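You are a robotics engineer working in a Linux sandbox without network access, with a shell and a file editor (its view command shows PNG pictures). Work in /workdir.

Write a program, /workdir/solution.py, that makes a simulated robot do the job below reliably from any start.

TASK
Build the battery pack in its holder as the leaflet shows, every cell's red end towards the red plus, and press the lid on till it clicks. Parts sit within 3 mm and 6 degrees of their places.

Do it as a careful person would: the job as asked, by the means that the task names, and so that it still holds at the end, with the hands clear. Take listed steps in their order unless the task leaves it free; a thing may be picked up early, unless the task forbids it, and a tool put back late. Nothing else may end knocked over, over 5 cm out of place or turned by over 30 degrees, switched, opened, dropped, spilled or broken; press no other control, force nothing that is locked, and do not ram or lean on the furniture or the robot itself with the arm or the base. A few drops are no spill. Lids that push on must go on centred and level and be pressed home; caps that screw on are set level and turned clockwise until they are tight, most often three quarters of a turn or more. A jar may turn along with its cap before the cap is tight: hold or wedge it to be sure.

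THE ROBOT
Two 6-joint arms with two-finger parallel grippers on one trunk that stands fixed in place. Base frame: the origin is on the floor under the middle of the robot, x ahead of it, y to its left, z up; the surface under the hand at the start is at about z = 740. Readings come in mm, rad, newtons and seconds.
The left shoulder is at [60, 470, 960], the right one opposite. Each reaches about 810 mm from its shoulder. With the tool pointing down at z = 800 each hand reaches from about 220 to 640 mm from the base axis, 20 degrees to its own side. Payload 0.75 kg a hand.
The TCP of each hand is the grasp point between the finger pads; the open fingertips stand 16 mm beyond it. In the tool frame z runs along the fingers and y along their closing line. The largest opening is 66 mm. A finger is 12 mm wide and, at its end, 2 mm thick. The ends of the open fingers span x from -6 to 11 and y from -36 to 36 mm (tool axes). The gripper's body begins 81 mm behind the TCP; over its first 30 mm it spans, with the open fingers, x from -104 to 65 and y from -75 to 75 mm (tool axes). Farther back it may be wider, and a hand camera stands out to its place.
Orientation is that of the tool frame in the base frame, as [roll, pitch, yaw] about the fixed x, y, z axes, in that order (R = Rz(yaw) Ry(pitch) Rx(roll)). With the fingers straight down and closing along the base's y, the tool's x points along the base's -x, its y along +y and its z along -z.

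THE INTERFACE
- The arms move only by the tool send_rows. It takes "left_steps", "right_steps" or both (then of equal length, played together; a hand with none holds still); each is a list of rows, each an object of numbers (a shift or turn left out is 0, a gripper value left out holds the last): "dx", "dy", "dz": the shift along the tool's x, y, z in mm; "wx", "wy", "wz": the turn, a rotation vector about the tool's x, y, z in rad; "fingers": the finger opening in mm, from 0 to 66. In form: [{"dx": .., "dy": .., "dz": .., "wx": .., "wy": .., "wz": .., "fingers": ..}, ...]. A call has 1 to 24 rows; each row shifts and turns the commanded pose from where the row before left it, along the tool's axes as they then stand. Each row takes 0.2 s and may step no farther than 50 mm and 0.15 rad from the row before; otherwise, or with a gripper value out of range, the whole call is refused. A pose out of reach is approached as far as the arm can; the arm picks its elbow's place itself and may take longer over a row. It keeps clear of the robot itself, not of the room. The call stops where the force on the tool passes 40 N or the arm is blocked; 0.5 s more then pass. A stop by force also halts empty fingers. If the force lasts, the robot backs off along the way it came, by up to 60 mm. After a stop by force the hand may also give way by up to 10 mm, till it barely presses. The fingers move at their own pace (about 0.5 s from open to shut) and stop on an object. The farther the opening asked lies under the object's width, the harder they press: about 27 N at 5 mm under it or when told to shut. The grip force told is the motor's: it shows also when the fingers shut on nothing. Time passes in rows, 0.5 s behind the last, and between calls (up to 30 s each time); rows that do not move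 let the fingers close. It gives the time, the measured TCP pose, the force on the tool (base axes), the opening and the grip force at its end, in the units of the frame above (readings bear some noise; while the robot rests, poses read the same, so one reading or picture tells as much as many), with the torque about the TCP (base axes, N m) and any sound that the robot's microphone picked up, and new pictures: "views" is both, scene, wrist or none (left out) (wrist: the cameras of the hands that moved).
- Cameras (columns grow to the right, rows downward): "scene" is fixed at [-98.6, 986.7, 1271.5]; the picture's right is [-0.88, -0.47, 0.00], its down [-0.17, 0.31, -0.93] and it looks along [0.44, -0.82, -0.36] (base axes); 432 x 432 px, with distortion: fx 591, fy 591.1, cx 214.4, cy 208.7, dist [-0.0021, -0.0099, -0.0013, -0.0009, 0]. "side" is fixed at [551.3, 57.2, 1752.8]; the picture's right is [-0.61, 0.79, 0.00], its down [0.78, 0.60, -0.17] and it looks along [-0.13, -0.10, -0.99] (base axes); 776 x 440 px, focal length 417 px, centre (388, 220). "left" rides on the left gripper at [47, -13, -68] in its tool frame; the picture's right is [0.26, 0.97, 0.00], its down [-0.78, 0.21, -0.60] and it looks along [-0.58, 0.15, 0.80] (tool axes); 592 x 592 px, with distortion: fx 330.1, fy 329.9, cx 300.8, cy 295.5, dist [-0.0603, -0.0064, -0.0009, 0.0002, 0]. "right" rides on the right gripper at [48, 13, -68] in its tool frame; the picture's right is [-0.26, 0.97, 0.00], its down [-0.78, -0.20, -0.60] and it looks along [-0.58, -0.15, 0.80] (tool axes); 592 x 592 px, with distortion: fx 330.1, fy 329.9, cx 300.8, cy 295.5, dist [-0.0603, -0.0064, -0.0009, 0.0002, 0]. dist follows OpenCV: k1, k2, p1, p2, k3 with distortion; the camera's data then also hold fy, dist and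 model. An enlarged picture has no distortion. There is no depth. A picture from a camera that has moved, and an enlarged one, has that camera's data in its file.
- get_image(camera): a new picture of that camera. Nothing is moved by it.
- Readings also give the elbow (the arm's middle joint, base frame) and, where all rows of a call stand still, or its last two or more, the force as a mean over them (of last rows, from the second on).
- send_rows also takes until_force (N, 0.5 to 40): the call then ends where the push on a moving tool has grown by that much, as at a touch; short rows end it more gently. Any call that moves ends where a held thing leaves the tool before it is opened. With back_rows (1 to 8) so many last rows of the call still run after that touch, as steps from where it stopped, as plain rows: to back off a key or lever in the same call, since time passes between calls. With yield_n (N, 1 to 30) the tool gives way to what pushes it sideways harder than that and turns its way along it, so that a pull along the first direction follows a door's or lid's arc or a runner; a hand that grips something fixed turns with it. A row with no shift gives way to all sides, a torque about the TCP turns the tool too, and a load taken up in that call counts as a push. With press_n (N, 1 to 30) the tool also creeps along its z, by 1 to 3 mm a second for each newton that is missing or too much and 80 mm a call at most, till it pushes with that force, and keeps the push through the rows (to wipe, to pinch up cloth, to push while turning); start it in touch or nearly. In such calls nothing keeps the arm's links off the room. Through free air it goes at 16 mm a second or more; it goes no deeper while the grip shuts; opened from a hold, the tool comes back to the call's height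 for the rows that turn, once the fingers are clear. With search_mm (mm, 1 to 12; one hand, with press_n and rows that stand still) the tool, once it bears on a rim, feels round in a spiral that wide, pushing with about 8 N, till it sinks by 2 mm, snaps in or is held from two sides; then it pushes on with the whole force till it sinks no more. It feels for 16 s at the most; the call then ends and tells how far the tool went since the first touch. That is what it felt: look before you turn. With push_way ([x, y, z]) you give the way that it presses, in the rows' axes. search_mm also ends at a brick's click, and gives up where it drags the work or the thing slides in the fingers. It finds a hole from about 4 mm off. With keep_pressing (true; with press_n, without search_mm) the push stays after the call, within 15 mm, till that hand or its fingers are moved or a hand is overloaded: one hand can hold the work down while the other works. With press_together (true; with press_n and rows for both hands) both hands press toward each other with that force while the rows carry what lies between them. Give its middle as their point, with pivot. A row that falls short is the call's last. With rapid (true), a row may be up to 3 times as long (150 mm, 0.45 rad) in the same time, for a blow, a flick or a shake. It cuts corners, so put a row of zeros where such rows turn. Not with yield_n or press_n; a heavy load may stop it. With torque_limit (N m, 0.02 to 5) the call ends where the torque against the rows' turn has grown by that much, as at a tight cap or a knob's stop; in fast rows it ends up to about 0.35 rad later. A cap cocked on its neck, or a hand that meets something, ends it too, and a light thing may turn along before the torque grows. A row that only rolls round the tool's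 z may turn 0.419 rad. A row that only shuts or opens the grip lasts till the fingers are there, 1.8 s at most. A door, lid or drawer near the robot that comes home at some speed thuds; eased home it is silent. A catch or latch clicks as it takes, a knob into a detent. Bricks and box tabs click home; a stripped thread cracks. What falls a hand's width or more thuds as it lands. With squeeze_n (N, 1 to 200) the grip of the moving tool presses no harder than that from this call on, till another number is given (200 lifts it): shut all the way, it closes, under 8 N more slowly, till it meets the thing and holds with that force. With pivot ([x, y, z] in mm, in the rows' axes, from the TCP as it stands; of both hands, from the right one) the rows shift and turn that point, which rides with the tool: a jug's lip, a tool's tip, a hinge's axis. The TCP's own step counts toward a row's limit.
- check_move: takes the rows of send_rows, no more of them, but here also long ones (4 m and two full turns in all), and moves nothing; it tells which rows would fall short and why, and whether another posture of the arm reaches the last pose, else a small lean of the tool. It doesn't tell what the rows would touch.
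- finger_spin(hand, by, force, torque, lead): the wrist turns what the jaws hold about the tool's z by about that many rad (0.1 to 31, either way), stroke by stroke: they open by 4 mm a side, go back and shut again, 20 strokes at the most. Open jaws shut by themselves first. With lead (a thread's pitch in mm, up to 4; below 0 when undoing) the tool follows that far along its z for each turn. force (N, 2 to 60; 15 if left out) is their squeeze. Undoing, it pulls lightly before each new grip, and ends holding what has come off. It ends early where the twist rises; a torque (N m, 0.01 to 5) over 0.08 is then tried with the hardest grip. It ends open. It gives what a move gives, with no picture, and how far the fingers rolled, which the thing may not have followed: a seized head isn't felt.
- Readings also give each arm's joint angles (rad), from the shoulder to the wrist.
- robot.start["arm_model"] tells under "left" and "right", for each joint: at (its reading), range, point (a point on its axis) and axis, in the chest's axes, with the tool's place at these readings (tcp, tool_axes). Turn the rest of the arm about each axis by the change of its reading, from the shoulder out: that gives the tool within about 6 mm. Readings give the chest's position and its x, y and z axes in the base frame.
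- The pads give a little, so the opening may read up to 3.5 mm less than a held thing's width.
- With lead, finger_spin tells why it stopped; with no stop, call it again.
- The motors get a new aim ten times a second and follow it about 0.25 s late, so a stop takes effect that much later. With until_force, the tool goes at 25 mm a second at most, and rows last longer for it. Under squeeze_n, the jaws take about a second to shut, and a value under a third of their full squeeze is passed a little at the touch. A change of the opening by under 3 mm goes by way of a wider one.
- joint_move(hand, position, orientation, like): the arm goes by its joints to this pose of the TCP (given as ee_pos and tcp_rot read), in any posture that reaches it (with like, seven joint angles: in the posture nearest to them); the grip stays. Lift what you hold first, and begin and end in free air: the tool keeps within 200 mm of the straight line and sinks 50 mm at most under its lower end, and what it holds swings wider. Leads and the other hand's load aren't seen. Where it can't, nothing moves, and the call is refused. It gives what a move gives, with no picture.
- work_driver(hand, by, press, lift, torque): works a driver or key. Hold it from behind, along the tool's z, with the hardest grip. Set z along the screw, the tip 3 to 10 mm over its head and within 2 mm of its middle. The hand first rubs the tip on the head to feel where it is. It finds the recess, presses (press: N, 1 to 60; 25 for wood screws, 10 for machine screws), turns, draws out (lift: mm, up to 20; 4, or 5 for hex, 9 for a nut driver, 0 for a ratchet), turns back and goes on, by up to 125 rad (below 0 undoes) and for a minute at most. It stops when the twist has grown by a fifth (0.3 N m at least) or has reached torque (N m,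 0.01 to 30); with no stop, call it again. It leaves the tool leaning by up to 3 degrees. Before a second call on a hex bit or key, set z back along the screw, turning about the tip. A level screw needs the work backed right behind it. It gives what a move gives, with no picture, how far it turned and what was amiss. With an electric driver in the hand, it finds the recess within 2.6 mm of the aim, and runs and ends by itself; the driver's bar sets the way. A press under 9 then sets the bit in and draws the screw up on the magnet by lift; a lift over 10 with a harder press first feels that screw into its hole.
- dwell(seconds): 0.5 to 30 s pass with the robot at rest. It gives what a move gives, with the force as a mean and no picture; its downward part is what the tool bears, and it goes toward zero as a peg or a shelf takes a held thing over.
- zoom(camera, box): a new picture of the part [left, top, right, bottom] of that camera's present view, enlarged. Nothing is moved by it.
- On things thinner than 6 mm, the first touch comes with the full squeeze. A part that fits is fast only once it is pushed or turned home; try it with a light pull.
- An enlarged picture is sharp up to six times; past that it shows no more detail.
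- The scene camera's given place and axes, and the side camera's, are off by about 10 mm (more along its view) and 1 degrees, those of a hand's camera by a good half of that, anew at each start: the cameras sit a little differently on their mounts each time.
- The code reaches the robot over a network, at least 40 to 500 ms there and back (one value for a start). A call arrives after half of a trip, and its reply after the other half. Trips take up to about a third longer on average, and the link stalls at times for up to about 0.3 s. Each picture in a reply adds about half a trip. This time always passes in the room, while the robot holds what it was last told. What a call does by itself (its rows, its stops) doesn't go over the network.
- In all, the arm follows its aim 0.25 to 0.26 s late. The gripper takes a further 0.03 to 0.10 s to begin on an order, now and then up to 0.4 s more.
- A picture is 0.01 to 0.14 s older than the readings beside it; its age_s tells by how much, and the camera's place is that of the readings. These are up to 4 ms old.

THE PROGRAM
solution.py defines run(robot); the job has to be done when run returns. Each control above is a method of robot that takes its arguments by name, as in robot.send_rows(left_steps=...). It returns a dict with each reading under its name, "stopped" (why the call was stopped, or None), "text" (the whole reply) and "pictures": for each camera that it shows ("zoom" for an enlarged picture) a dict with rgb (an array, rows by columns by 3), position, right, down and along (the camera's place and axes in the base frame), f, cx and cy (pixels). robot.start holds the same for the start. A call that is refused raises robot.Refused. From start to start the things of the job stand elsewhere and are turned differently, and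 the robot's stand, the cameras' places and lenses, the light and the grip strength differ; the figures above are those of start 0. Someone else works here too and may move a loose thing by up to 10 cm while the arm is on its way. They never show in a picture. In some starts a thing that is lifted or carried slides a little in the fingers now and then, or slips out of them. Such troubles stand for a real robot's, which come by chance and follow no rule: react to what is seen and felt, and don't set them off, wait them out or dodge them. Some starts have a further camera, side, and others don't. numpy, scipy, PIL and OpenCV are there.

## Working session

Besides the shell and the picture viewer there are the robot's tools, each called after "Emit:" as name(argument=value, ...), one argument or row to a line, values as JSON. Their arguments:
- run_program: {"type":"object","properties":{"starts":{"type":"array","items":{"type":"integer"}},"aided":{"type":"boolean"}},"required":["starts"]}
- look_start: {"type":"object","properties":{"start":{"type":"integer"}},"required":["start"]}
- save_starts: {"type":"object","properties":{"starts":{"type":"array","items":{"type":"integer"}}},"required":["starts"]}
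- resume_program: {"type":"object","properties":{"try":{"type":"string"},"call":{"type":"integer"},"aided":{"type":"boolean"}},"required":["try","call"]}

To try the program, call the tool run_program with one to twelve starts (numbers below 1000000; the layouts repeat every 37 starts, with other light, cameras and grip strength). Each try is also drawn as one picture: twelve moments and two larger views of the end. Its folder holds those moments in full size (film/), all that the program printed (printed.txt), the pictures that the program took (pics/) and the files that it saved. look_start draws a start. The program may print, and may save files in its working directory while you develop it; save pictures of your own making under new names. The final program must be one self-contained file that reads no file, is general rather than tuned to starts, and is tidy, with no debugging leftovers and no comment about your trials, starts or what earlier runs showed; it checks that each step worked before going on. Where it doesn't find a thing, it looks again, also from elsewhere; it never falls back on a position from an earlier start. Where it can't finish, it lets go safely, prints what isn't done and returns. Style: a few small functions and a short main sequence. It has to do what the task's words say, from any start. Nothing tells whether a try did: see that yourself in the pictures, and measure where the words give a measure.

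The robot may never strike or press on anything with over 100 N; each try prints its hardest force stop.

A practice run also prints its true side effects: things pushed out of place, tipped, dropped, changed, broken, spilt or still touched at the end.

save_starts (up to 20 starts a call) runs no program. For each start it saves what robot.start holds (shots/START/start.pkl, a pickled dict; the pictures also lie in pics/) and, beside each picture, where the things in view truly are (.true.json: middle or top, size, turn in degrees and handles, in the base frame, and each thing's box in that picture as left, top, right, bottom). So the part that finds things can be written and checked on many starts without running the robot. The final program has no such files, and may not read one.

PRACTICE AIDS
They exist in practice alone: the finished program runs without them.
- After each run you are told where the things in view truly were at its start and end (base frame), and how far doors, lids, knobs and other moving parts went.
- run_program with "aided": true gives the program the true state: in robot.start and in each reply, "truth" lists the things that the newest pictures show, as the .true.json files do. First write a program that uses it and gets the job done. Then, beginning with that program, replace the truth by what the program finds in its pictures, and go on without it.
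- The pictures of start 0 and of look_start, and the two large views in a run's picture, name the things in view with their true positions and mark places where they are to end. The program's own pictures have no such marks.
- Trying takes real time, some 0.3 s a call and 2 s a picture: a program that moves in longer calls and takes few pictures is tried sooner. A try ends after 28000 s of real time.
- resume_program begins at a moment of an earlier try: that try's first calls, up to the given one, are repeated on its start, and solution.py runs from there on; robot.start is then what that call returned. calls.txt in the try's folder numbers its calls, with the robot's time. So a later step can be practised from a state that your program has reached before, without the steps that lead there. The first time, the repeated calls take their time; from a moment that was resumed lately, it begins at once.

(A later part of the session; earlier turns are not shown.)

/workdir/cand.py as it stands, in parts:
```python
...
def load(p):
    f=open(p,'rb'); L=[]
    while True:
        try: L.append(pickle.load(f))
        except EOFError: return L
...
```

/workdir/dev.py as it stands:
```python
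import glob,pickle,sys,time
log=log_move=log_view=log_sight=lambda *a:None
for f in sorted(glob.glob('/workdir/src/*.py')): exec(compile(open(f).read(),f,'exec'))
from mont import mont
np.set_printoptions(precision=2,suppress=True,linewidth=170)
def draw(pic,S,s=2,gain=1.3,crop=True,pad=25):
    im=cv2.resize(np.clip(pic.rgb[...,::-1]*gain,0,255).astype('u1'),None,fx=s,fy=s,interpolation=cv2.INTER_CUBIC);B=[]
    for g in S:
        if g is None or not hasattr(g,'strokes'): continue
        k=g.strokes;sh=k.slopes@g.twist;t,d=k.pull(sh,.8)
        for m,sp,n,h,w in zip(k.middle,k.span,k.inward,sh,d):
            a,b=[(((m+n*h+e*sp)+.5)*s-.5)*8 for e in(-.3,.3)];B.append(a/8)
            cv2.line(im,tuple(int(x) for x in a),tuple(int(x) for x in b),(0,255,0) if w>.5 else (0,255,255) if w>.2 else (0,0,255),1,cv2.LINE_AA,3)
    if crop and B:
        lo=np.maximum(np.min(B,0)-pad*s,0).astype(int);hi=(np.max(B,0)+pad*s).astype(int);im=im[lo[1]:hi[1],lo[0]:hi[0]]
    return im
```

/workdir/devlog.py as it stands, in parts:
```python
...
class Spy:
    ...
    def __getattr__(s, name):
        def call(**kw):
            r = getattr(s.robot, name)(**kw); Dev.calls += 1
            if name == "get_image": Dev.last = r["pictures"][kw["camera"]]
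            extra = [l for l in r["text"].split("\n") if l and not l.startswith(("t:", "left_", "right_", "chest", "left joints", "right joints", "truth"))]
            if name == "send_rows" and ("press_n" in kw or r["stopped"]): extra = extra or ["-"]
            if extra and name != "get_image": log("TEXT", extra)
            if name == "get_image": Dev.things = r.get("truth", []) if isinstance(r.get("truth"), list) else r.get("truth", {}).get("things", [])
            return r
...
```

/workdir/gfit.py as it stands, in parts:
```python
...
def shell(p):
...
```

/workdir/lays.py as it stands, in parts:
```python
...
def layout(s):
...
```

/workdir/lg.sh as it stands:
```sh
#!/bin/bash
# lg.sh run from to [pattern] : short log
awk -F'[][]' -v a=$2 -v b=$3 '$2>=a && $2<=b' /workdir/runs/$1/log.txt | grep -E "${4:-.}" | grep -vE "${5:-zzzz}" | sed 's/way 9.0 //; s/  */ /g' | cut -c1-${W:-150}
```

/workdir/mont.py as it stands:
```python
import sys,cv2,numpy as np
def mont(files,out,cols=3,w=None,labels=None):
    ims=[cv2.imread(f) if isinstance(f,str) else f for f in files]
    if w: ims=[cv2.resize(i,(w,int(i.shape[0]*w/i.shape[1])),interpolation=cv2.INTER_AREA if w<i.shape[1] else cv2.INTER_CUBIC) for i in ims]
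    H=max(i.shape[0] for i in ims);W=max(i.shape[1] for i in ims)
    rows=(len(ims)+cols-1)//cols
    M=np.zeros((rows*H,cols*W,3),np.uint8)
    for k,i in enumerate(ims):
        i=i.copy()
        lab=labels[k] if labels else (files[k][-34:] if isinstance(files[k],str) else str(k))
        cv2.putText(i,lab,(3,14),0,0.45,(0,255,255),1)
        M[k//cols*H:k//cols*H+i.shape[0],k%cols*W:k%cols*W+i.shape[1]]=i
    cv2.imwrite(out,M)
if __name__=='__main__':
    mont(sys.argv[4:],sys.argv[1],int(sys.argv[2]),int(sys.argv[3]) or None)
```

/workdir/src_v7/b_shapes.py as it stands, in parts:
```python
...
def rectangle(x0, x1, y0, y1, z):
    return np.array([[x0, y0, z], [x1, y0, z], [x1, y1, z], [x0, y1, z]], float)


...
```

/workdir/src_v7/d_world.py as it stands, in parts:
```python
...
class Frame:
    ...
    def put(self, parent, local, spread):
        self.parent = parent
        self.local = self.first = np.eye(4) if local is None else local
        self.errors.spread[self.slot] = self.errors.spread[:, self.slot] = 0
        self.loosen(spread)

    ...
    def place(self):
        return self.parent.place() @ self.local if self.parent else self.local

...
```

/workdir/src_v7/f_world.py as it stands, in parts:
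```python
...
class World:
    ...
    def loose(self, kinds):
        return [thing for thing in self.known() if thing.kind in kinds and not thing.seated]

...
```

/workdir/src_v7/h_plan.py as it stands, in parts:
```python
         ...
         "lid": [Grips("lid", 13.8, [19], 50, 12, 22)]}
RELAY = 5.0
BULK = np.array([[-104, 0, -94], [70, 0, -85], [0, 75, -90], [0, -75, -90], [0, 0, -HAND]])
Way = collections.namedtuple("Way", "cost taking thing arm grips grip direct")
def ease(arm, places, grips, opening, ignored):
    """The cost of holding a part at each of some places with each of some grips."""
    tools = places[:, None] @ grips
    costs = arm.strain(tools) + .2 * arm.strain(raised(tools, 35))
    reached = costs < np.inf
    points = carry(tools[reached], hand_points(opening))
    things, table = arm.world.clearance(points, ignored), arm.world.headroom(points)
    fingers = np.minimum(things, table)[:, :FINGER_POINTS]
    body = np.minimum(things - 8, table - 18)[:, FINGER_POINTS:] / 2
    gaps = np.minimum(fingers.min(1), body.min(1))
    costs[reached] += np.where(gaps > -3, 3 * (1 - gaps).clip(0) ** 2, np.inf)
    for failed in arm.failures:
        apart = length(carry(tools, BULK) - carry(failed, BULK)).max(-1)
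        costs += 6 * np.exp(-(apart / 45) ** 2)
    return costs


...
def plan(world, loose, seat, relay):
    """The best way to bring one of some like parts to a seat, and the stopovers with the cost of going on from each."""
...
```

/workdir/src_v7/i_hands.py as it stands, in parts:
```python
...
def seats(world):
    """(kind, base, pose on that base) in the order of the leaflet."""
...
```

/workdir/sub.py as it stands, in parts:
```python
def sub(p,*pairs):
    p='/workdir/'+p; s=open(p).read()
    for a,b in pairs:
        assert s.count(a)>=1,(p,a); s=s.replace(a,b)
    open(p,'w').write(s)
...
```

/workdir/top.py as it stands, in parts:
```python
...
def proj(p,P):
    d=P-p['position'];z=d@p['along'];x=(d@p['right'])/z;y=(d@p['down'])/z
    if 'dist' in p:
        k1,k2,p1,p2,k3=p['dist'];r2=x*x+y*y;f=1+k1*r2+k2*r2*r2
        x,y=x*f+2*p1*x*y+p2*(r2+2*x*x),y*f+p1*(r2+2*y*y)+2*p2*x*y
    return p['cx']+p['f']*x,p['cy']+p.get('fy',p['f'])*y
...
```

```bash
cd /workdir; for s in 117 122 137 140 142; do echo "== $s"; tail -c 300 runs/030_start$s/printed.txt; tail -n 2 runs/030_start$s/log.txt | cut -c1-160; stat -c '%y' runs/030_start$s/log.txt; grep CHECKPOINT runs/030_start$s/log.txt | tail -1; done; cat tmp/mock_b.txt | cut -c1-170; free -m; df -h /workdir /tmp | cat; cat /sys/fs/cgroup/memory.events 2>/dev/null; cat /sys/fs/cgroup/memory.peak /sys/fs/cgroup/memory.max 2>/dev/null; ps aux --sort=-rss | head -5 | cut -c1-150
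```

```text
== 117
[496]   NOT plate 0.00/0 way 9.0 (494.8 6.0 760.1 | 0.3 0.1 0.2) [-0.  0. -0.  0. -0.  0.]
[496]   see connector 0.95/74 way 9.0 (343.8 74.9 749.4 | -0.5 -0.3 -120.5) [ 0.33 -0.12  0.45 -0.51 -0.28 -0.53]
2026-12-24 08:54:49.602835391 +0000
[366] CHECKPOINT board real 986 cpu 92
== 122
[401]   see board 0.75/46 way 9.0 (490.9 -24.6 760.0 | -0.5 -0.1 -90.9) [ 0.58  0.47  0.05 -0.23 -0.06 -0.04]
[401] CHECKPOINT board real 1000 cpu 97
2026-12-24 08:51:43.575087468 +0000
[401] CHECKPOINT board real 1000 cpu 97
== 137
[403]   see connector 0.92/63 way 9.0 (490.0 -56.4 760.1 | -0.1 0.1 -89.7) [0.   0.01 0.16 0.01 0.05 0.14]
[403] CHECKPOINT connector real 1068 cpu 105
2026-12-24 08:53:14.550839660 +0000
[403] CHECKPOINT connector real 1068 cpu 105
== 140
[410]   see board 0.78/43 way 9.0 (540.6 32.1 759.9 | -0.3 0.2 -89.9) [ 0.26 -0.18 -0.11  0.02  0.16 -0.08]
[410] CHECKPOINT board real 1065 cpu 108
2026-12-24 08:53:13.494839707 +0000
[410] CHECKPOINT board real 1065 cpu 108
== 142
[391]   see board 0.94/47 way 9.0 (484.3 26.3 760.0 | -0.0 0.1 -90.4) [-0.53 -0.48 -0.08  0.18  0.06 -0.04]
[391] CHECKPOINT board real 1022 cpu 95
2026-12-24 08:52:08.698842617 +0000
[391] CHECKPOINT board real 1022 cpu 95
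13 (510,-10) sh3r 0l 2l 7l 6l* 1r bo3l co7l* co2r cu7l* cu1r 6r 3r 3r 5r 3r 2r 8r* 2l 4r 2r li16l* li3r calls 617 over 0.07
14 (558,91) sh2l 1l 1l 4l 9l bo3l co6l (e9) cu7l 5l 8r* 2l 11r (e8) 9r* 2l 9r* 2l 10r* 4l 9r* 3l 11r* 3l 13r* 4l li36l* (e28) li6l calls 745 over 0.07
15 (457,-59) sh2r 1l 4l 7l* 1r 7l* 1r bo2l co6r cu7l* cu1r 1r 0r 2r 2r 1r 1r 3r 2r 1r li12l* li2r calls 619 over 0.00
16 (509,-10) sh11r 1l 3l 7l 6l* 1r bo2l co7l* co2r cu7l* cu1r 5r 3r 3r 7r 4r 2r 8r* 2l 4r 3r li3l calls 618 over 0.00
17 (459,40) sh2l 0l 1l 2l 7l* 1r bo1l co2l cu3l 3l 2r 3r 6r 4r 2r 8r* 2l 4r 2r li8l calls 553 over 0.00
18 (509,90) sh2l 1l 1l 3l 8l* 2r bo1l co2l cu3l 6l 7r* 1l 6r 8r* 2l 8r* 2l 10r* 3r 8r* 2l 10r* 3l 14r* 2r liinfl hook-6 li3l calls 717 over 0.00
19 (460,61) sh2l 0l 1l 5l bo1l co2l cu2l 6r* 1l 3r 3r 8r* 2l 9r* 2l infl infl infl infl infl infl infl infl infl infl a cell could not be put in calls 437 over 0.08
20 (509,-111) sh2r 3l 7l* 1r 8l* 1r 7l* 1r bo9l* bo1r co6r cu5r 1r 0r 2r 2r 1r 1r 2r 1r 1r liinfl hook-3 li12l* li2r calls 680 over 0.00
21 (460,40) sh2l 0l 1l 5l 7l* 1r bo1l co2l cu3l 6r 4r 3r 8r* 2l 5r 2r 8r* 2l 5r 3r li6l calls 568 over 0.07
22 (509,-10) sh3r 0l 2l 7l 6l* 1r bo3l co7l* co2r cu7l* cu1r 6r 3r 2r 8r 5r 2r 8r* 2l 4r 3r liinfl hook-6 li7l calls 631 over 0.00
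23 (458,-104) sh3r 3l 7l* 1r 6l* 1r 7l* 1r bo4l co3r cu1r 0r 0r 1r 1r 1r 1r 2r 1r 1r li4l calls 581 over 0.00
               total        used        free      shared  buff/cache   available
Mem:            3984         537        2825          13         867        3447
Swap:              0           0           0
Filesystem      Size  Used Avail Use% Mounted on
/dev/vda        252G  8.9G   73G  11% /
/dev/vda        252G  8.9G   73G  11% /
USER       PID %CPU %MEM    VSZ   RSS TTY      STAT START   TIME COMMAND
```

```bash
cd /workdir && python st.py 030 420
```

```text
start111  [143]shelR:+ [180]platL:+ [219]platL:+ [256]platL:+ [288]platL>:t [318]platR:+ [357]boarL:a+ [403]connL:+ [442]cutoL>:t [469]cutoR:+ [509]cellR:a+ [561]cellR:+ [599]cellR:+ [641]cellR>:t [672]cellL:+ [713]cellR:+ [754]cellR:+ [791]cellR:+ [831]cellR:a+ [879]cellR:a+ [927]INSP [935]lidL>:t [972]lidR:xx+F
start117  [103]shelL:+ [141]platL:+ [176]platL:+ [214]platL:+ [249]platL>:t [278]platR:+ [316]boarL:a+ [366]connL:x*8t
start122  [103]shelR:+ [140]platL:+ [180]platL:+ [211]platL>:t [242]platR:+ [282]platL>:t [315]platR:+ [359]boarL:+
start127  [108]shelR:+ [153]platL:+ [191]platL:ax+ [249]platL:+ [282]platL>:t [312]platR:+ [355]boarL:+ [396]connL:ax+ [453]cutoL>:t [482]cutoR:+ [521]cellR:+ [560]cellR:+ [595]cellR:+ [631]cellR:+ [673]cellR:+ [707]cellR:+ [745]cellR:+ [785]cellR:+ [822]cellR:+ [857]INSP [865]lidL:x+F
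start128  [112]shelL:+ [151]platL:+ [187]platL:+ [226]platL:+ [261]platL>:t [294]platR:+ [331]boarL:+ [371]connL:+ [405]cutoL:+ [444]cellL:+ [479]cellR:+ [516]cellR:+ [551]cellR:a+ [598]cellR:+ [636]cellR:+ [675]cellR>:t [707]cellL:+ [748]cellR:+ [788]cellR:a+ [834]INSP [847]lidL:xaxxaxaxaxxtL*4SLLSLLSLLSLLSLLSLLSLLSLLSLLSL !<run_path>.Trouble: a connector could not be put in
start129  [107]shelL:+ [144]platL:+ [178]platL:aa+ [229]platL:+ [262]platL>:t [294]platR:a+ [350]boarL:+ [389]connL:+ [422]cutoL:ax+ [482]cellR>:t [519]cellL:+ [558]cellR>:t [595]cellL:a+ [647]cellR:+ [688]cellR>:t [721]cellL:+ [759]cellR>:t [796]cellL:+ [835]cellR:+ [872]cellR>:t [903]cellL:+ [943]cellR>:t [979]cellL:+ [1020]cellR>:t [1056]cellR:+ [1094]INSP [1107]lidL:HL [1131]lidL:+(snap)
start131  [103]shelR:+ [142]platL:x+ [194]platL>:t [224]platR:+ [265]platL>:t [296]platR:+ [334]platL>:t [371]platR:+ [409]boarL>:t [439]boarR:x+ [492]connR:xxx+ [575]cutoR:+ [612]cellR:a+ [660]cellR:+ [698]cellR:+ [735]cellR:+ [774]cellR:+ [812]cellR:+ [849]cellR:+ [888]cellR:+ [924]cellR:+ [961]INSP [969]lidL:HL [991]lidL>:t [1025]lidR:+(snap)
start137  [105]shelR:+ [139]platL:+ [176]platL:a+ [225]platL:+ [262]platL>:t [291]platR:+ [331]boarL:+ [368]connL:+
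start138  [118]shelR:xx+ [183]platL:+ [224]platL:+ [260]platL>:t [290]platR:x+ [346]platL>:t [378]platR:x+ [429]boarL:+ [462]connR:+ [503]cutoL>:t [536]cutoR:+ [574]cellR:+ [612]cellR:+ [652]cellR:+ [691]cellR:a+ [737]cellR:+ [774]cellR:+ [810]cellR:a+ [858]cellR:+ [896]cellR:+ [934]INSP [942]lidL:HL [964]lidL:x+(snap)
start140  [142]shelL:+ [181]platL:+ [215]platL:+ [248]platL:a+ [286]platL>:t [314]platR:x+ [369]boarL:+
start142  [107]shelL:+ [145]platL:+ [182]platL:a+ [228]platL:xx+ [286]platL>:t [315]platR:+ [353]boarL:+
start145  [109]shelL:+ [148]platL:+ [187]platL:+ [221]platL:+ [254]platL:+ [286]boarL:+ [325]connL:+ [368]cutoL:+ [403]cellL:+ [442]cellL:+ [476]cellR:+ [517]cellR>:t [550]cellL:+ [590]cellR>:t [624]cellL:+ [670]cellR:aa+ [732]cellR>:t [764]cellL:+ [807]cellR>:t [840]cellL:+ [881]cellR:+ [923]INSP [931]lidL:HL [953]lidL:HL [971]lidL:+(snap)
```

```bash
cd /workdir && pkill -f mock2.py; (dmesg 2>/dev/null | grep -i "killed process" | tail -7 | cut -c1-160); cat lays.py; cat > b10.py <<'EOF'
from lays import *
import resource,tracemalloc
w=layout(int(sys.argv[1]))
for kind,base,seat in list(seats(w))[:9]:
    if kind=='plate' and seat[0,3]>-100: continue
    tracemalloc.start(); t=time.time()
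    way,stops=plan(w,w.loose([kind]),base.place()@seat,5)
    print(kind,'%.1f s'%(time.time()-t),'peak %.0f MB'%(tracemalloc.get_traced_memory()[1]/1e6),'cost %.3f'%way.cost,way.direct); tracemalloc.stop()
    if kind=='shell': w.shell.put(base,seat,0); w.shell.seated=True
print(resource.getrusage(0).ru_maxrss/1e3)
EOF
python b10.py 6
```

```text
import os; os.environ['OMP_NUM_THREADS']=os.environ['OPENBLAS_NUM_THREADS']='1'
from dev import *
class R: start=pickle.load(open('/workdir/shots/0/start.pkl','rb'))
LAY=pickle.load(open('/workdir/lay.pkl','rb'))
KIND={'shell':'shell','plate':'plate','board':'board','connector':'connector','cutout':'cutout','cell':'cell'}
def layout(s):
    L=LAY[s]; w=World(R); hx,hy=L['holder']; w.holder.local=pose(hx+5,hy,740,-90*DEG); w.holder.known=True
    cells=[]
    for t in L['things']:
        kind=t['name'].split()[-1]
        if kind not in KIND: continue
        th=next(x for x in w.things if x.kind==kind and not x.known); x,y,z=t['centre']
        th.put(None,pose(x,y,740+REST[kind],(t['yaw']+90*(kind=='plate'))*DEG),0); th.known=True
        if kind=='cell': cells.append(th)
    if len(cells)==8:
        th=w.things[-1]; th.put(None,cells[6].local.copy(),0); th.local[:3,3]+=(cells[6].local[:3,3]-cells[0].local[:3,3])/3; th.known=True
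    if L['lid']: w.lid.put(None,pose(*L['lid'][:2],740,L['lid'][2]*DEG),0); w.lid.known=True
    return w
shell 1.9 s peak 344 MB cost 2.199 True
plate 1.9 s peak 350 MB cost 0.362 True
board 1.8 s peak 346 MB cost 1.208 True
connector 7.5 s peak 1043 MB cost 9.116 True
cutout 7.1 s peak 1042 MB cost 7.181 True
cell 1.9 s peak 346 MB cost 6.368 False
1133.452
```

```bash
cd /workdir && cat > e2.py <<'EOF'
from sub import *
sub('src/h_plan.py',('''    tools = places[:, None] @ grips
''','''    if len(places) > 1 and len(places) * len(grips) > BATCH:
        return np.concatenate([ease(arm, half, grips, opening, ignored) for half in np.array_split(places, 2)])
    tools = places[:, None] @ grips
'''),('RELAY = 5.0\n','RELAY, BATCH = 5.0, 3000\n'))
EOF
python e2.py; python b10.py 6; W=170 ./lg.sh 030_start128 847 1020 "lid|above|down|TEXT|easiest|press|table|LOST" | head -60
```

```text
shell 1.9 s peak 17 MB cost 2.199 True
plate 2.2 s peak 17 MB cost 0.362 True
board 2.0 s peak 17 MB cost 1.208 True
connector 7.5 s peak 30 MB cost 9.116 True
cutout 7.7 s peak 30 MB cost 7.181 True
cell 2.0 s peak 17 MB cost 6.368 False
123.556
[847] PLAN lid 1.7 left at (638.2 345.8 740.4 | -0.5 -0.1 -24.5) grip (-8.8 0.0 34.6 | 0.0 21.0 180.0) direct True
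[852] see lid 0.81/133 (638.2 345.5 739.5 | -0.6 0.2 -24.6) [ 0.08 -0.25 -0.86 -0.04 0.21 -0.02]
[861] grasp lid 12.9 (-9.1 0.0 35.0 | 0.0 20.8 180.0) was (-9.1 0.1 35.0 | -0.2 20.8 179.5)
[865] see lid 0.78/69 (636.7 346.8 770.8 | -1.4 0.5 -24.6) [ 0.79 0.25 0.13 -0.83 -0.17 0.41]
[865] easiest 0.23 (456.5 35.0 755.4 | -0.1 0.0 -90.8)
[868] see lid 0.84/69 (387.6 34.9 781.3 | 1.1 -1.8 -91.5) [ 0.48 0.1 -0.14 0.44 -1.94 -0.49]
[871] see lid 0.73/68 (457.3 35.1 774.0 | -0.4 -0.9 -90.8) [ 0.25 -0.37 0.13 -0.47 -1.03 -0.01]
[887] above [ 0.44 0.4 11.04 1.44 -1.18 -0.25]
[888] down 5.5 [ 3.08 3.42 10.76 2.08 -1.83 -0.13]
[893] see lid 0.79/69 (454.6 36.1 772.2 | -1.6 -0.2 -90.1) [ 0.73 -0.36 0.68 -1.15 -0.44 0.31]
[909] above [ 0.56 0.31 10.96 1.44 -1.66 -0.23]
[910] TEXT ['stops so far: 1, the hardest at 40 N', 'stopped in row 1 (left hand): the force on the tool passed its limit at 40 N (the readings are from after the stop); 
[910] down 5.5 [ 2.34 1.94 11.13 1.75 -2.21 -0.11]
[911] TEXT ['stops so far: 1, the hardest at 40 N']
[912] TEXT ['stops so far: 1, the hardest at 40 N']
[913] TEXT ['stops so far: 1, the hardest at 40 N']
[914] TEXT ['stops so far: 1, the hardest at 40 N']
[915] see lid 0.83/69 (458.8 34.5 779.3 | 0.9 -0.9 -90.5) [ 0.17 -0.02 0.16 0.12 -0.21 -0.03]
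[916] TEXT ['stops so far: 1, the hardest at 40 N']
[917] TEXT ['stops so far: 1, the hardest at 40 N']
[918] TEXT ['stops so far: 1, the hardest at 40 N']
[919] TEXT ['stops so far: 1, the hardest at 40 N']
[920] TEXT ['stops so far: 1, the hardest at 40 N']
[921] TEXT ['stops so far: 1, the hardest at 40 N']
[922] TEXT ['stops so far: 1, the hardest at 40 N']
[923] TEXT ['stops so far: 1, the hardest at 40 N']
[924] TEXT ['stops so far: 1, the hardest at 40 N']
[925] TEXT ['stops so far: 1, the hardest at 40 N']
[926] TEXT ['stops so far: 1, the hardest at 40 N']
[927] TEXT ['stops so far: 1, the hardest at 40 N']
[928] TEXT ['stops so far: 1, the hardest at 40 N']
[929] TEXT ['stops so far: 1, the hardest at 40 N']
[930] TEXT ['stops so far: 1, the hardest at 40 N']
[931] TEXT ['stops so far: 1, the hardest at 40 N']
[932] TEXT ['stops so far: 1, the hardest at 40 N']
[932] above [ 0.36 0.85 10.95 1.57 -1.16 -0.46]
[933] TEXT ['stops so far: 1, the hardest at 40 N']
[933] down 5.5 [ 2.85 3.57 10.26 2.69 -2.74 -0.14]
[934] TEXT ['stops so far: 1, the hardest at 40 N']
[935] TEXT ['stops so far: 1, the hardest at 40 N']
[936] TEXT ['stops so far: 1, the hardest at 40 N']
[937] TEXT ['stops so far: 1, the hardest at 40 N']
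[938] see lid 0.66/70 (455.8 36.6 773.2 | -0.1 -1.5 -90.6) [-0.46 0.07 0.44 -0. -1.51 0.03]
[939] TEXT ['stops so far: 1, the hardest at 40 N']
[940] TEXT ['stops so far: 1, the hardest at 40 N']
[941] TEXT ['stops so far: 1, the hardest at 40 N']
[942] TEXT ['stops so far: 1, the hardest at 40 N']
[943] TEXT ['stops so far: 1, the hardest at 40 N']
[944] TEXT ['stops so far: 1, the hardest at 40 N']
[945] TEXT ['stops so far: 1, the hardest at 40 N']
[946] TEXT ['stops so far: 1, the hardest at 40 N']
[947] TEXT ['stops so far: 1, the hardest at 40 N']
[948] TEXT ['stops so far: 1, the hardest at 40 N']
[949] TEXT ['stops so far: 1, the hardest at 40 N']
[950] TEXT ['stops so far: 1, the hardest at 40 N']
[951] TEXT ['stops so far: 1, the hardest at 40 N']
[952] TEXT ['stops so far: 1, the hardest at 40 N']
[953] TEXT ['stops so far: 1, the hardest at 40 N']
[954] TEXT ['stops so far: 1, the hardest at 40 N']
[954] above [ 0.52 0.73 9.76 1.85 -1.86 -0.54]
```

```bash
cd /workdir && sed -i 's/if l and not l.startswith(("t:",/if l and not l.startswith(("stops so far", "t:",/' devlog.py; W=150 ./lg.sh 030_start128 818 847 "rest|above|down|view|NOT cell 0.[1-9]" | head -40; grep -n "LOST" runs/030_start128/log.txt | head -5; ls runs/030_start128/v*.png | sed 's/.*v//; s/.png//' | sort -n | awk '$1>825 && $1<1130' | tr '\n' ' '; python show.py s=1 cols=3 lines=0 030_start128 834 837 843 871 1085 1100
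```

```text
[822] view right tool (422.2 -39.6 799.0 | -179.9 -6.5 88.9) open 16.9
[826] above [ 0.43 -0.2 -0.13 -0.09 0.12 0.28]
[828] down 9.0 [ 0.19 -0.06 -8.53 -0.09 -0.01 0.26]
[834] view right tool (424.5 -37.6 822.1 | 179.6 -7.0 89.3) open 65.9
[834] rest cell True [ 0.7 0.24 -0.02 0.07 -0.05 -0.17]
[837] view right tool (447.0 -27.2 854.8 | -179.6 -29.6 79.8) open 65.9
[839] view right tool (446.9 -27.5 855.1 | -179.7 -29.6 79.8) open 65.9
[839] NOT cell 0.32/24 (466.9 34.1 760.4 | 0.1 0.6 -90.7) [ 0. -0.03 -0.01 -0.09 -0. 0. ]
[839] rest board True [ 0.47 1.16 0.01 -0.47 0.06 0.07]
[839] rest connector True [-0.55 0.64 0.07 -0.16 0.01 0.26]
[839] rest cutout False [-0.14 0.84 0.02 -0.37 -0.02 0.08]
[839] rest plate False [0. 0. 0. 0. 0. 0.]
[839] rest plate True [ 1.56 -0.36 0.02 0.1 0.13 -0.51]
[839] rest plate True [ 1.26 -0.16 0.06 0.05 0.09 -0.1 ]
[839] rest plate True [ 1.37 -0.17 0.06 0.09 0.07 -0.18]
[839] rest cell True [ 0.08 0.21 -0.03 -0. 0.04 -0.11]
[839] rest cell True [ 0.19 0.96 0.01 -0.01 0.1 -0.08]
[839] rest cell True [ 0.96 0.96 -0.1 -0.03 0.1 -0.03]
[839] rest cell True [0.66 0.78 0.04 0. 0.2 0.01]
[839] rest cell True [ 0.42 0.71 -0.06 0. 0.05 -0.12]
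[839] rest cell True [ 0.62 0.91 0.01 0. 0. -0.26]
[839] rest cell True [-0.05 1.01 -0.01 0. 0.06 -0.08]
[839] rest cell True [ 0.64 0.07 -0.05 -0. 0.07 0.09]
[839] rest cell True [ 0.28 0.95 0.03 0.01 0.01 -0.08]
[842] view right tool (482.0 -84.2 849.5 | -179.5 -14.9 79.5) open 65.9
[842] rest cutout True [-0.39 0.62 0.02 -0.25 -0.01 0.25]
[842] rest plate False [0. 0. 0. 0. 0. 0.]
[847] view left tool (469.0 171.9 853.9 | -164.3 -14.0 -164.0) open 65.9
[847] rest plate True [ 0.9 -0.19 0.1 0.12 -0.02 -0.14]
2653:[1079] LOST connector (488.9 -12.7 759.9 | -0.1 0.0 -90.9)
2654:[1079] LOST cutout (488.3 -54.8 759.3 | -0.1 0.0 -90.9)
2768:[1096] LOST connector (488.9 -12.7 759.9 | -0.1 0.0 -90.9)
3170:[1191] LOST lid (294.3 44.8 740.3 | -0.5 -0.5 -99.8)
3290:[1211] LOST connector (488.9 -12.7 759.9 | -0.1 0.0 -90.9)
834 837 839 842 847 852 865 868 871 893 915 938 960 982 1003 1026 1048 1059 1062 1064 1067 1072 1075 1079 1081 1084 1089 1092 1096 1099 1102 1105 1108 1111 1114 1117 1120 1123 1126 
```

View /workdir/tmp/m.png

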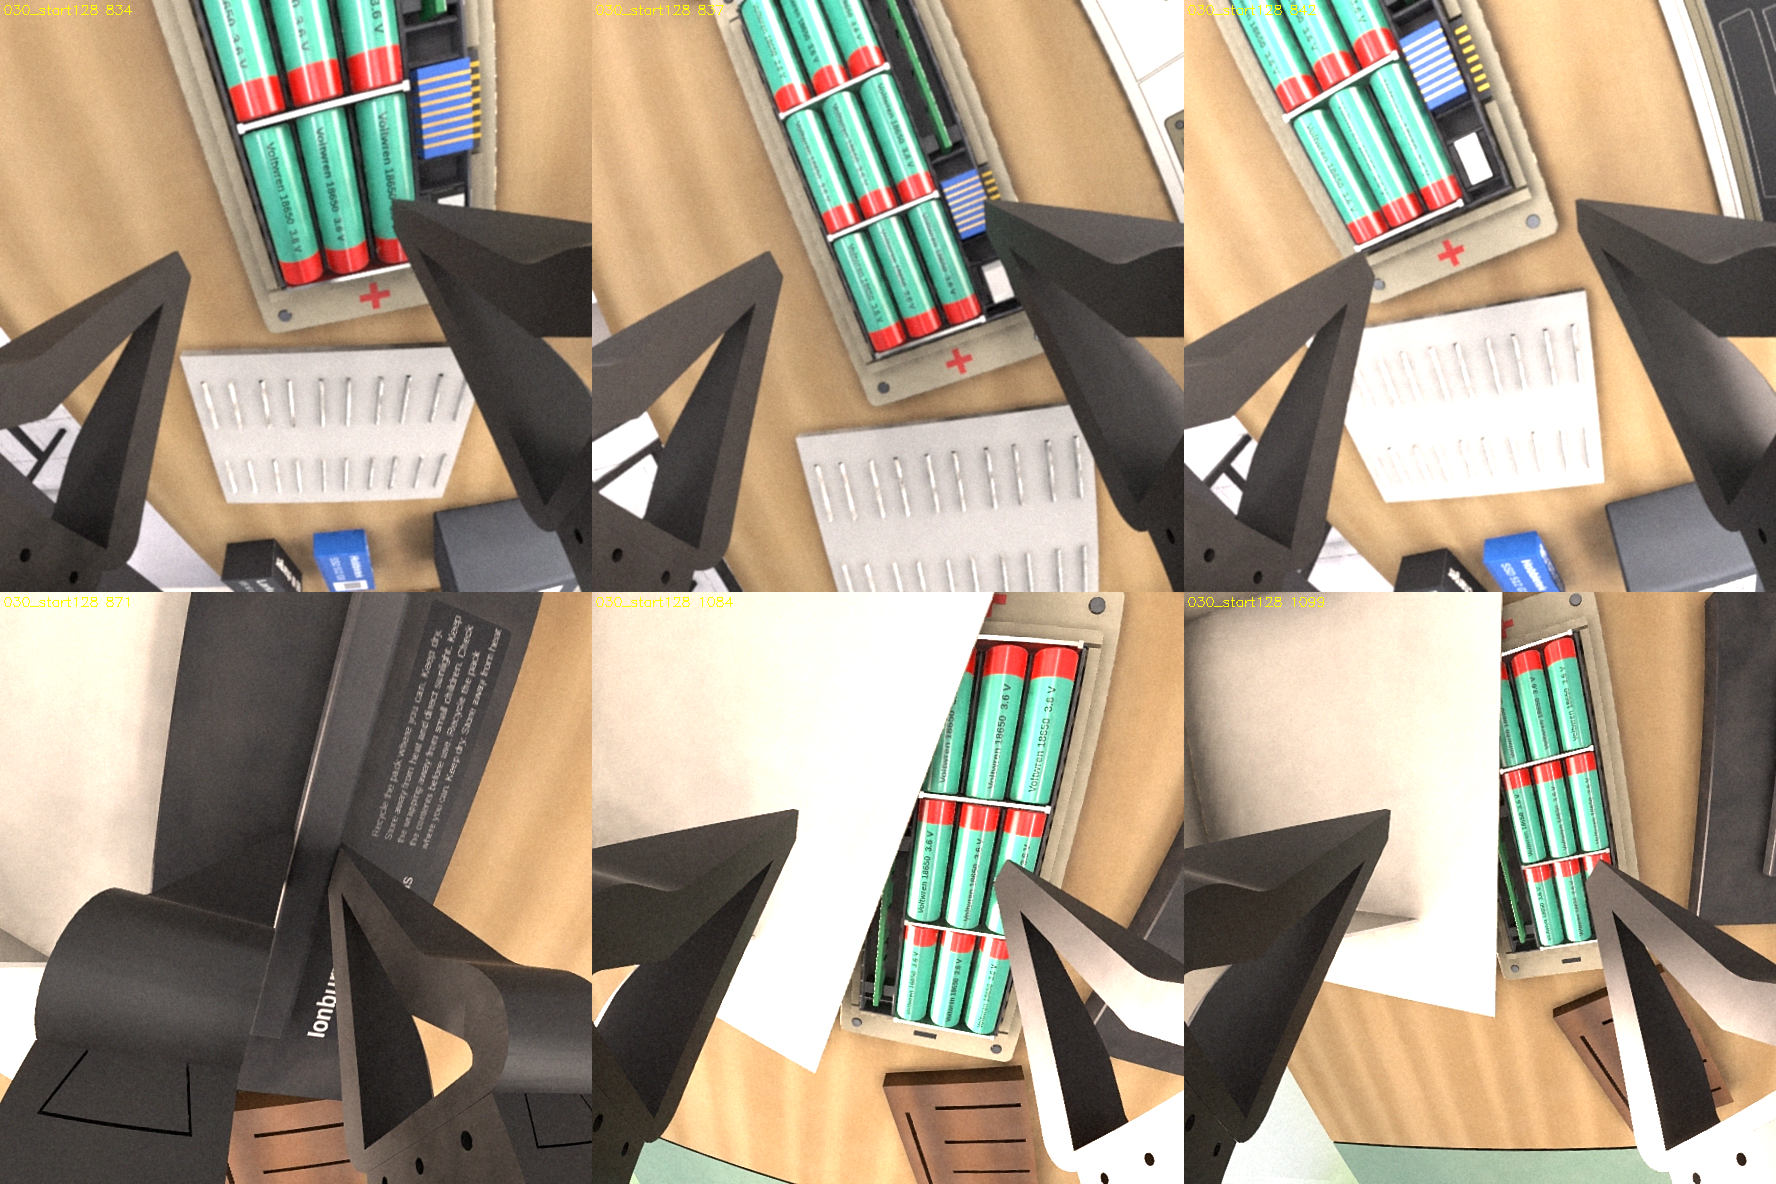

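```bash
cd /workdir && W=170 ./lg.sh 030_start128 843 871 " [FS] [lr] |view" ; ls runs/030_start128/film | head -20 | tr '\n' ' '; python - <<'EOF'
import glob,cv2
from mont import mont
R='runs/030_start128/'
F=[R+f'v{n}.png' for n in (847,852,865,868)]+sorted(glob.glob(R+'film/*.png'))[2:4]
mont([cv2.imread(f) for f in F],'tmp/m.png',3,592,[f[-14:] for f in F])
EOF
```

```text
[844] F r t1516 miss -4 11 14 8 -8 -6 | lag -1 12 5 11 -13 -1 | F [10. 4. 2.] step -379 -1129 1016 -199 296 -2349 
[845] F l t1520 miss -2 -7 -7 -7 7 2 | lag -6 -14 1 -10 12 -3 | F [-12. 7. 2.] step 194 990 -772 402 -222 636 
[847] view left tool (469.0 171.9 853.9 | -164.3 -14.0 -164.0) open 65.9
[849] F l t1534 miss -3 -2 -1 13 -5 -9 | lag 0 -7 8 15 1 -13 | F [-12. 2. 4.] step -315 122 -68 -255 -412 2164 
[852] view left tool (632.5 350.1 812.3 | 179.1 -21.6 -24.1) open 65.9
[854] F l t1541 miss 0 -3 5 -2 -3 -7 | lag -3 -8 -3 12 2 -2 | F [1. 0. 5.] step 4 40 7 0 -35 -8 
[855] S l t1542 miss -1 -2 2 16 -2 -1 | lag -4 -6 9 18 -7 -5 | F [-16. 3. 3.] step 3 11 -13 -13 8 1 [ 0.84 0.88 -0.6 ]
[856] S l t1544 miss -1 0 0 -2 0 1 | lag 2 -5 8 1 -3 6 | F [-15. 2. 3.] step -2 5 -2 -1 0 -2 [ 0.14 -0.68 -0.68]
[857] S l t1545 miss -1 0 -4 4 1 -1 | lag -4 -4 4 7 3 -5 | F [-15. 3. 4.] step 2 8 -4 -2 0 0 [ 1.16 -0.18 -0.29]
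[858] S l t1546 miss 1 0 -2 0 0 1 | lag -1 1 -9 0 5 2 | F [ 3. -0. 3.] step 0 0 12 0 -18 0 [ 1.23 0.12 -0.42]
[859] S l t1547 miss 1 0 3 1 0 0 | lag -2 -4 -5 -2 5 5 | F [ 4. -0. 4.] step 0 0 13 0 -18 -1 [-1.38 0.87 0.7 ]
[860] S l t1548 miss 0 -4 6 1 -3 -2 | lag 3 -9 13 -1 -8 3 | F [-16. 2. 4.] step -1 10 -14 0 9 -3 [-0.28 0.29 -0.47]
[862] F l t1551 miss -1 5 -8 -4 6 -2 | lag 1 47 1 -1 1 -6 | F [ 3. -0. -8.] step 0 -26 -2 -5 28 7 
[863] F l t1553 miss 0 5 1 -2 6 0 | lag 1 46 -8 1 1 -4 | F [15. -2. -7.] step 0 -41 2 -2 35 12 
[865] view left tool (628.1 350.9 805.9 | 179.4 -20.1 -24.8) open 12.9
[866] F l t1561 miss 3 0 3 -12 -9 5 | lag 0 -7 -5 -15 -4 9 | F [ 1. -1. 7.] step 657 -120 187 194 18 -630 
[868] view left tool (386.5 45.2 816.2 | -178.2 -20.5 -92.0) open 12.9
[869] F l t1568 miss -1 -2 -4 -5 7 4 | lag 3 -7 -12 -8 12 8 | F [-5. 3. 8.] step -91 191 -343 -40 199 -8 
[871] view left tool (457.0 44.4 809.2 | -179.3 -18.6 -90.9) open 12.9
00_0s.png 01_82s.png 02_235s.png 03_465s.png 04_800s.png 05_1092s.png 06_1656s.png 07_2264s.png 08_2788s.png 09_3257s.png 10_4003s.png 11_4608s.png 
```

View /workdir/tmp/m.png

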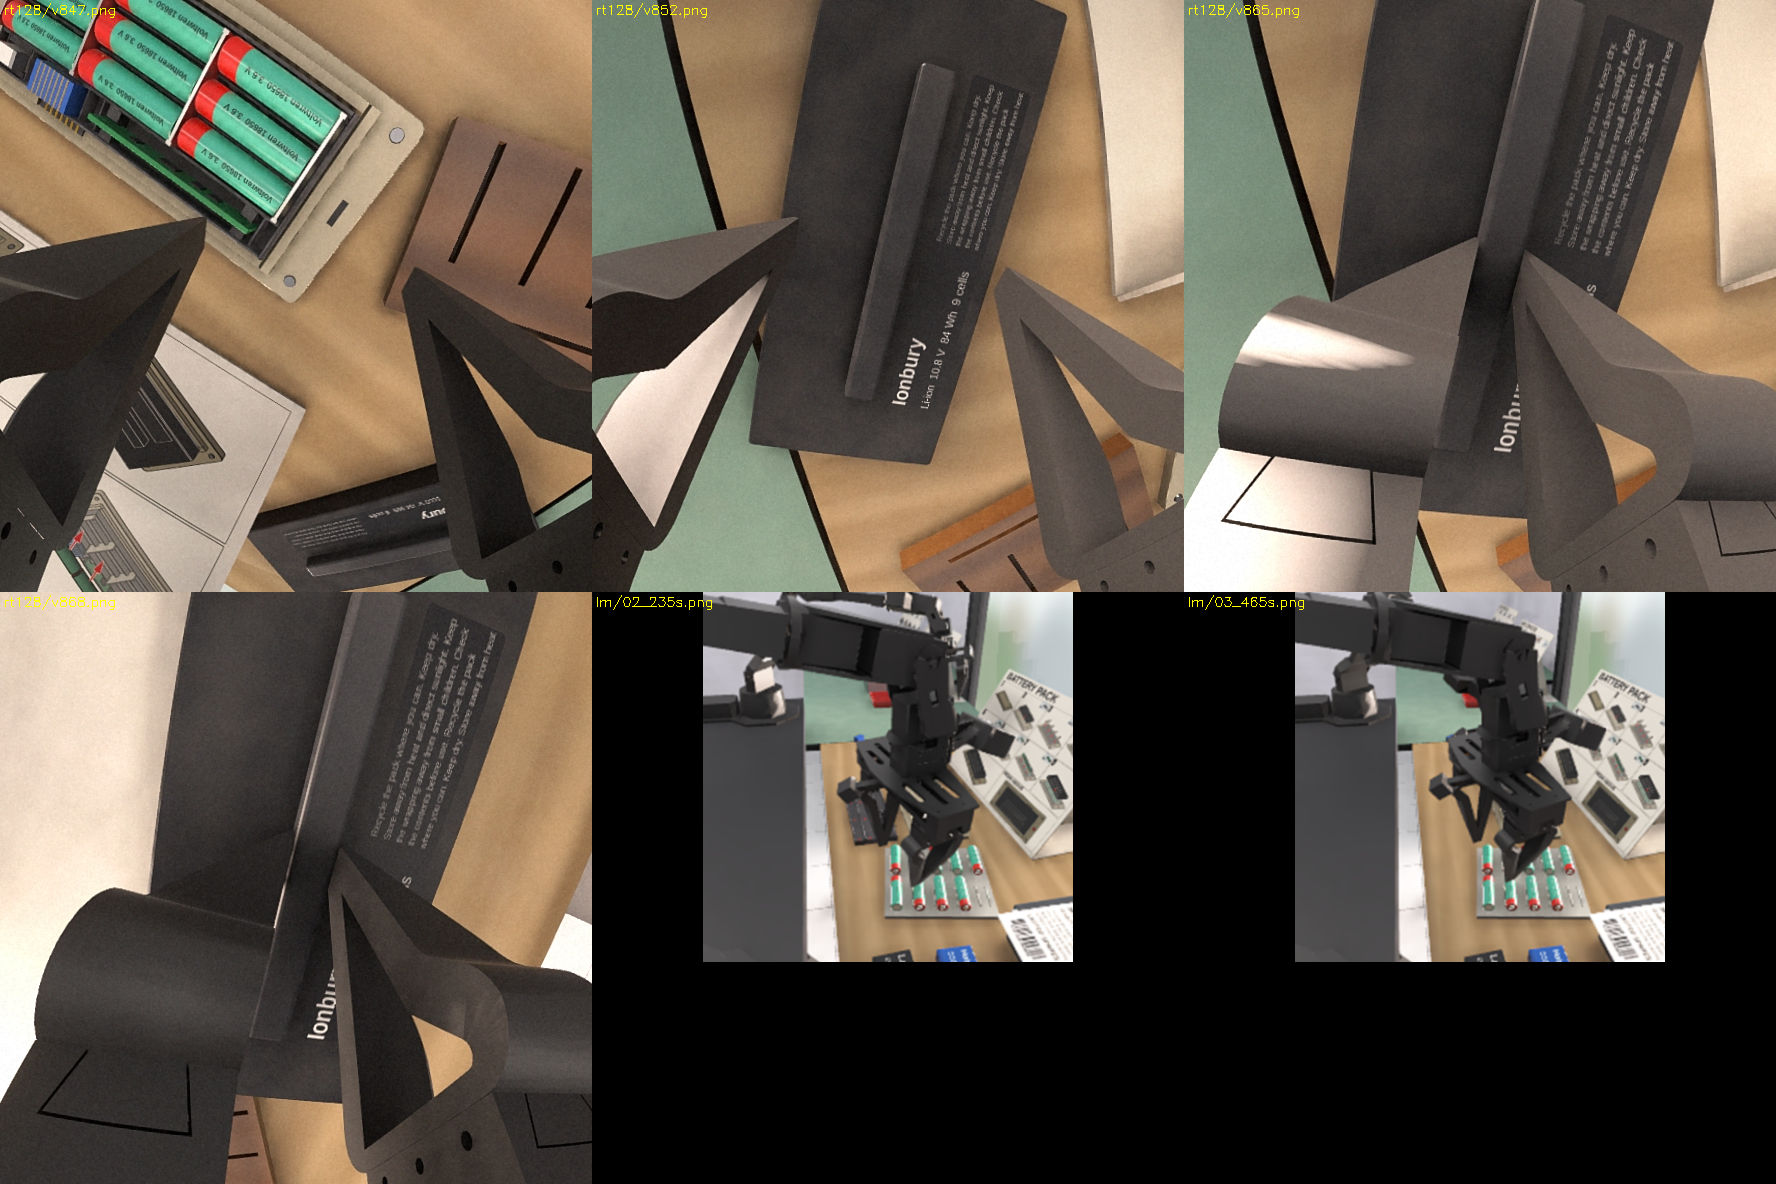

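```bash
cd /workdir && cat top.py | head -40; ls shots/17 shots/17/pics; python - <<'EOF'
import pickle
L=pickle.load(open('lay.pkl','rb')); print(L[17].keys()); print([(s,L[s]['holder'],L[s]['lid']) for s in range(37)])
import glob,os
print(len(glob.glob('shots/*/start.pkl')), sum(os.path.exists(f) for f in glob.glob('shots/*/pics/*side.png')))
EOF
```

```text
import pickle,numpy as np,cv2
from mont import mont
def proj(p,P):
    d=P-p['position'];z=d@p['along'];x=(d@p['right'])/z;y=(d@p['down'])/z
    if 'dist' in p:
        k1,k2,p1,p2,k3=p['dist'];r2=x*x+y*y;f=1+k1*r2+k2*r2*r2
        x,y=x*f+2*p1*x*y+p2*(r2+2*x*x),y*f+p1*(r2+2*y*y)+2*p2*x*y
    return p['cx']+p['f']*x,p['cy']+p.get('fy',p['f'])*y
if __name__=='__main__':
  ims=[]
  for s in range(37):
    st=pickle.load(open(f'shots/{s}/start.pkl','rb'));p=st['pictures']['side']
    X,Y=np.meshgrid(np.arange(850,200,-2.),np.arange(560,-500,-2.),indexing='ij')
    u,v=proj(p,np.stack([X,Y,X*0+748],-1))
    im=cv2.remap(p['rgb'][...,::-1].copy(),u.astype('f4'),v.astype('f4'),cv2.INTER_CUBIC)
    for sy in(470,-470):
        cv2.circle(im,(int((560-sy)/2),int((850-60)/2)),300,(0,255,255),1)
    for x in range(300,850,100): cv2.line(im,(0,(850-x)//2),(8,(850-x)//2),(255,255,255))
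    ims.append(im)
  mont(ims[:20],'tmp/m.png',4,labels=[str(i) for i in range(20)])
  mont(ims[20:],'tmp/m2.png',4,labels=[str(i) for i in range(20,37)])
shots/17:
pics
start.pkl

shots/17/pics:
000_left.json
000_left.png
000_left.true.json
000_right.json
000_right.png
000_right.true.json
000_scene.json
000_scene.png
000_scene.true.json
000_side.json
000_side.png
000_side.true.json
dict_keys(['holder', 'lid', 'things'])
[(0, (np.int64(504), np.int64(-9)), (np.float64(675.352063989824), np.float64(226.92287367217543), np.float64(146.08948077091594))), (1, (np.int64(554), np.int64(44)), (np.float64(766.5147485525117), np.float64(306.7431403450713), np.float64(10.63090270797556))), (2, (554, 40), (np.float64(713.476522500367), np.float64(285.6117644513307), np.float64(147.74673178375104))), (3, (np.int64(503), np.int64(-109)), (np.float64(675.2562530682139), np.float64(229.45659503021614), np.float64(102.80914563429353))), (4, (np.int64(554), np.int64(93)), (np.float64(649.5255193879282), np.float64(446.358900025964), np.float64(74.03477848603778))), (5, (np.int64(553), np.int64(42)), (np.float64(729.055374652808), np.float64(412.1730118218656), np.float64(133.8280017511516))), (6, (np.int64(505), np.int64(38)), (np.float64(759.2744659541574), np.float64(336.4118025594931), np.float64(58.85175879613129))), (7, (504, 40), (np.float64(653.5960299517608), np.float64(374.4352545111833), np.float64(92.79845173754259))), (8, (504, 90), (np.float64(734.9721960834667), np.float64(363.1184726502246), np.float64(13.332904476123018))), (9, (np.int64(454), np.int64(-60)), (np.float64(686.950604737358), np.float64(232.51312887676988), np.float64(33.379988183503144))), (10, (454, -10), (671.6633605957031, 200.0506591796875, 10.885528564453125)), (11, (np.int64(455), np.int64(-60)), (np.float64(683.2554889992657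), np.float64(192.61446334840753), np.float64(66.33917859510274))), (12, (454, 40), (np.float64(633.2470724076068), np.float64(316.7649835936304), np.float64(62.33646914415089))), (13, (np.int64(505), np.int64(-10)), (np.float64(693.7146454807598), np.float64(254.62288875529623), np.float64(142.1395530560096))), (14, (np.int64(553), np.int64(91)), (np.float64(751.4243579053849), np.float64(327.9124316312079), np.float64(154.27616085882642))), (15, (np.int64(452), np.int64(-59)), (np.float64(626.9139971693311), np.float64(201.5172538621453), np.float64(168.8017826757955))), (16, (504, -10), (np.float64(689.9168034291456), np.float64(214.70148879060088), np.float64(1.4213245302923756))), (17, (454, 40), (np.float64(632.1050279145267), np.float64(353.4662820560379), np.float64(156.4497236268538))), (18, (504, 90), (np.float64(711.8826483762535), np.float64(421.8020873939503), np.float64(78.68334659601362))), (19, (np.int64(455), np.int64(61)), (np.float64(688.6934239563777), np.float64(229.2310766716591), np.float64(87.22286287124683))), (20, (np.int64(504), np.int64(-111)), (np.float64(745.6166907774223), np.float64(210.56574169353806), np.float64(110.2306608419163))), (21, (np.int64(455), np.int64(40)), (np.float64(613.8158659883555), np.float64(258.386921861338), np.float64(88.04904349652196))), (22, (np.int64(504), np.int64(-10)), (np.float64(685.3737019534772), np.float64(236.2501402319581), np.float64(61.530191144249926))), (23, (np.int64(453), np.int64(-104)), (np.float64(653.8518414209369), np.float64(253.3494896594035), np.float64(26.452676653860554))), (24, (np.int64(456), np.int64(-110)), (np.float64(660.1283083185134), np.float64(121.36194691931584), np.float64(160.46482570257257))), (25, (np.int64(504), np.int64(-62)), (np.float64(711.4971514000313), np.float64(156.61474431159823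), np.float64(51.49469904447101))), (26, (np.int64(452), np.int64(-8)), (np.float64(653.8593719523344), np.float64(165.91977805008872), np.float64(-6.438445781715266))), (27, (np.int64(457), np.int64(-56)), (np.float64(655.4880864392424), np.float64(195.1345666356165), np.float64(64.70507743350416))), (28, (np.int64(456), np.int64(-114)), (np.float64(689.2205268296462), np.float64(205.92818918415105), np.float64(20.34723530197672))), (29, (np.int64(506), np.int64(-8)), (np.float64(714.1193351127906), np.float64(278.3002981544416), np.float64(68.56814914529873))), (30, (np.int64(454), np.int64(39)), (np.float64(607.6351541661403), np.float64(387.694340171613), np.float64(68.95657497097673))), (31, (np.int64(452), np.int64(-11)), (np.float64(669.5176811241754), np.float64(256.333541164095), np.float64(89.25582600331502))), (32, (np.int64(504), np.int64(-112)), (np.float64(703.7813048419945), np.float64(159.3222311371099), np.float64(76.74732296681067))), (33, (np.int64(554), np.int64(-60)), (np.float64(724.4679925672121), np.float64(183.95046240371923), np.float64(90.62476285977057))), (34, (np.int64(504), np.int64(88)), (np.float64(746.168973095467), np.float64(384.5853273646735), np.float64(90.72517314592176))), (35, (np.int64(502), np.int64(-10)), (np.float64(699.4802228901826), np.float64(212.33541031880566), np.float64(47.66890951435992))), (36, (454, 40), (np.float64(558.471697965021), np.float64(366.5088452741398), np.float64(73.76111277764727)))]
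37 37
```

```bash
cd /workdir && cat > top2.py <<'EOF'
from top import *
L=pickle.load(open('lay.pkl','rb')); ims=[]
for s in range(37):
    st=pickle.load(open(f'shots/{s}/start.pkl','rb'));p=st['pictures']['side']; hx,hy=L[s]['holder']
    X,Y=np.meshgrid(hx+np.arange(380,-80,-2.),hy+np.arange(380,-280,-2.),indexing='ij')
    u,v=proj(p,np.stack([X,Y,X*0+742],-1))
    im=cv2.remap(p['rgb'][...,::-1].copy(),u.astype('f4'),v.astype('f4'),cv2.INTER_CUBIC)
    P=lambda x,y:(int((380-y)/2),int((380-x)/2))
    cv2.rectangle(im,P(62,140),P(-62,-140),(0,255,255),1); cv2.line(im,P(100,160),P(380,160),(0,0,255),1); cv2.line(im,P(100,160),P(100,-280),(0,0,255),1)
    ims.append(im)
mont(ims,'tmp/m.png',6,labels=[str(i) for i in range(37)])
EOF
python top2.py
```

```text
(no output)
```

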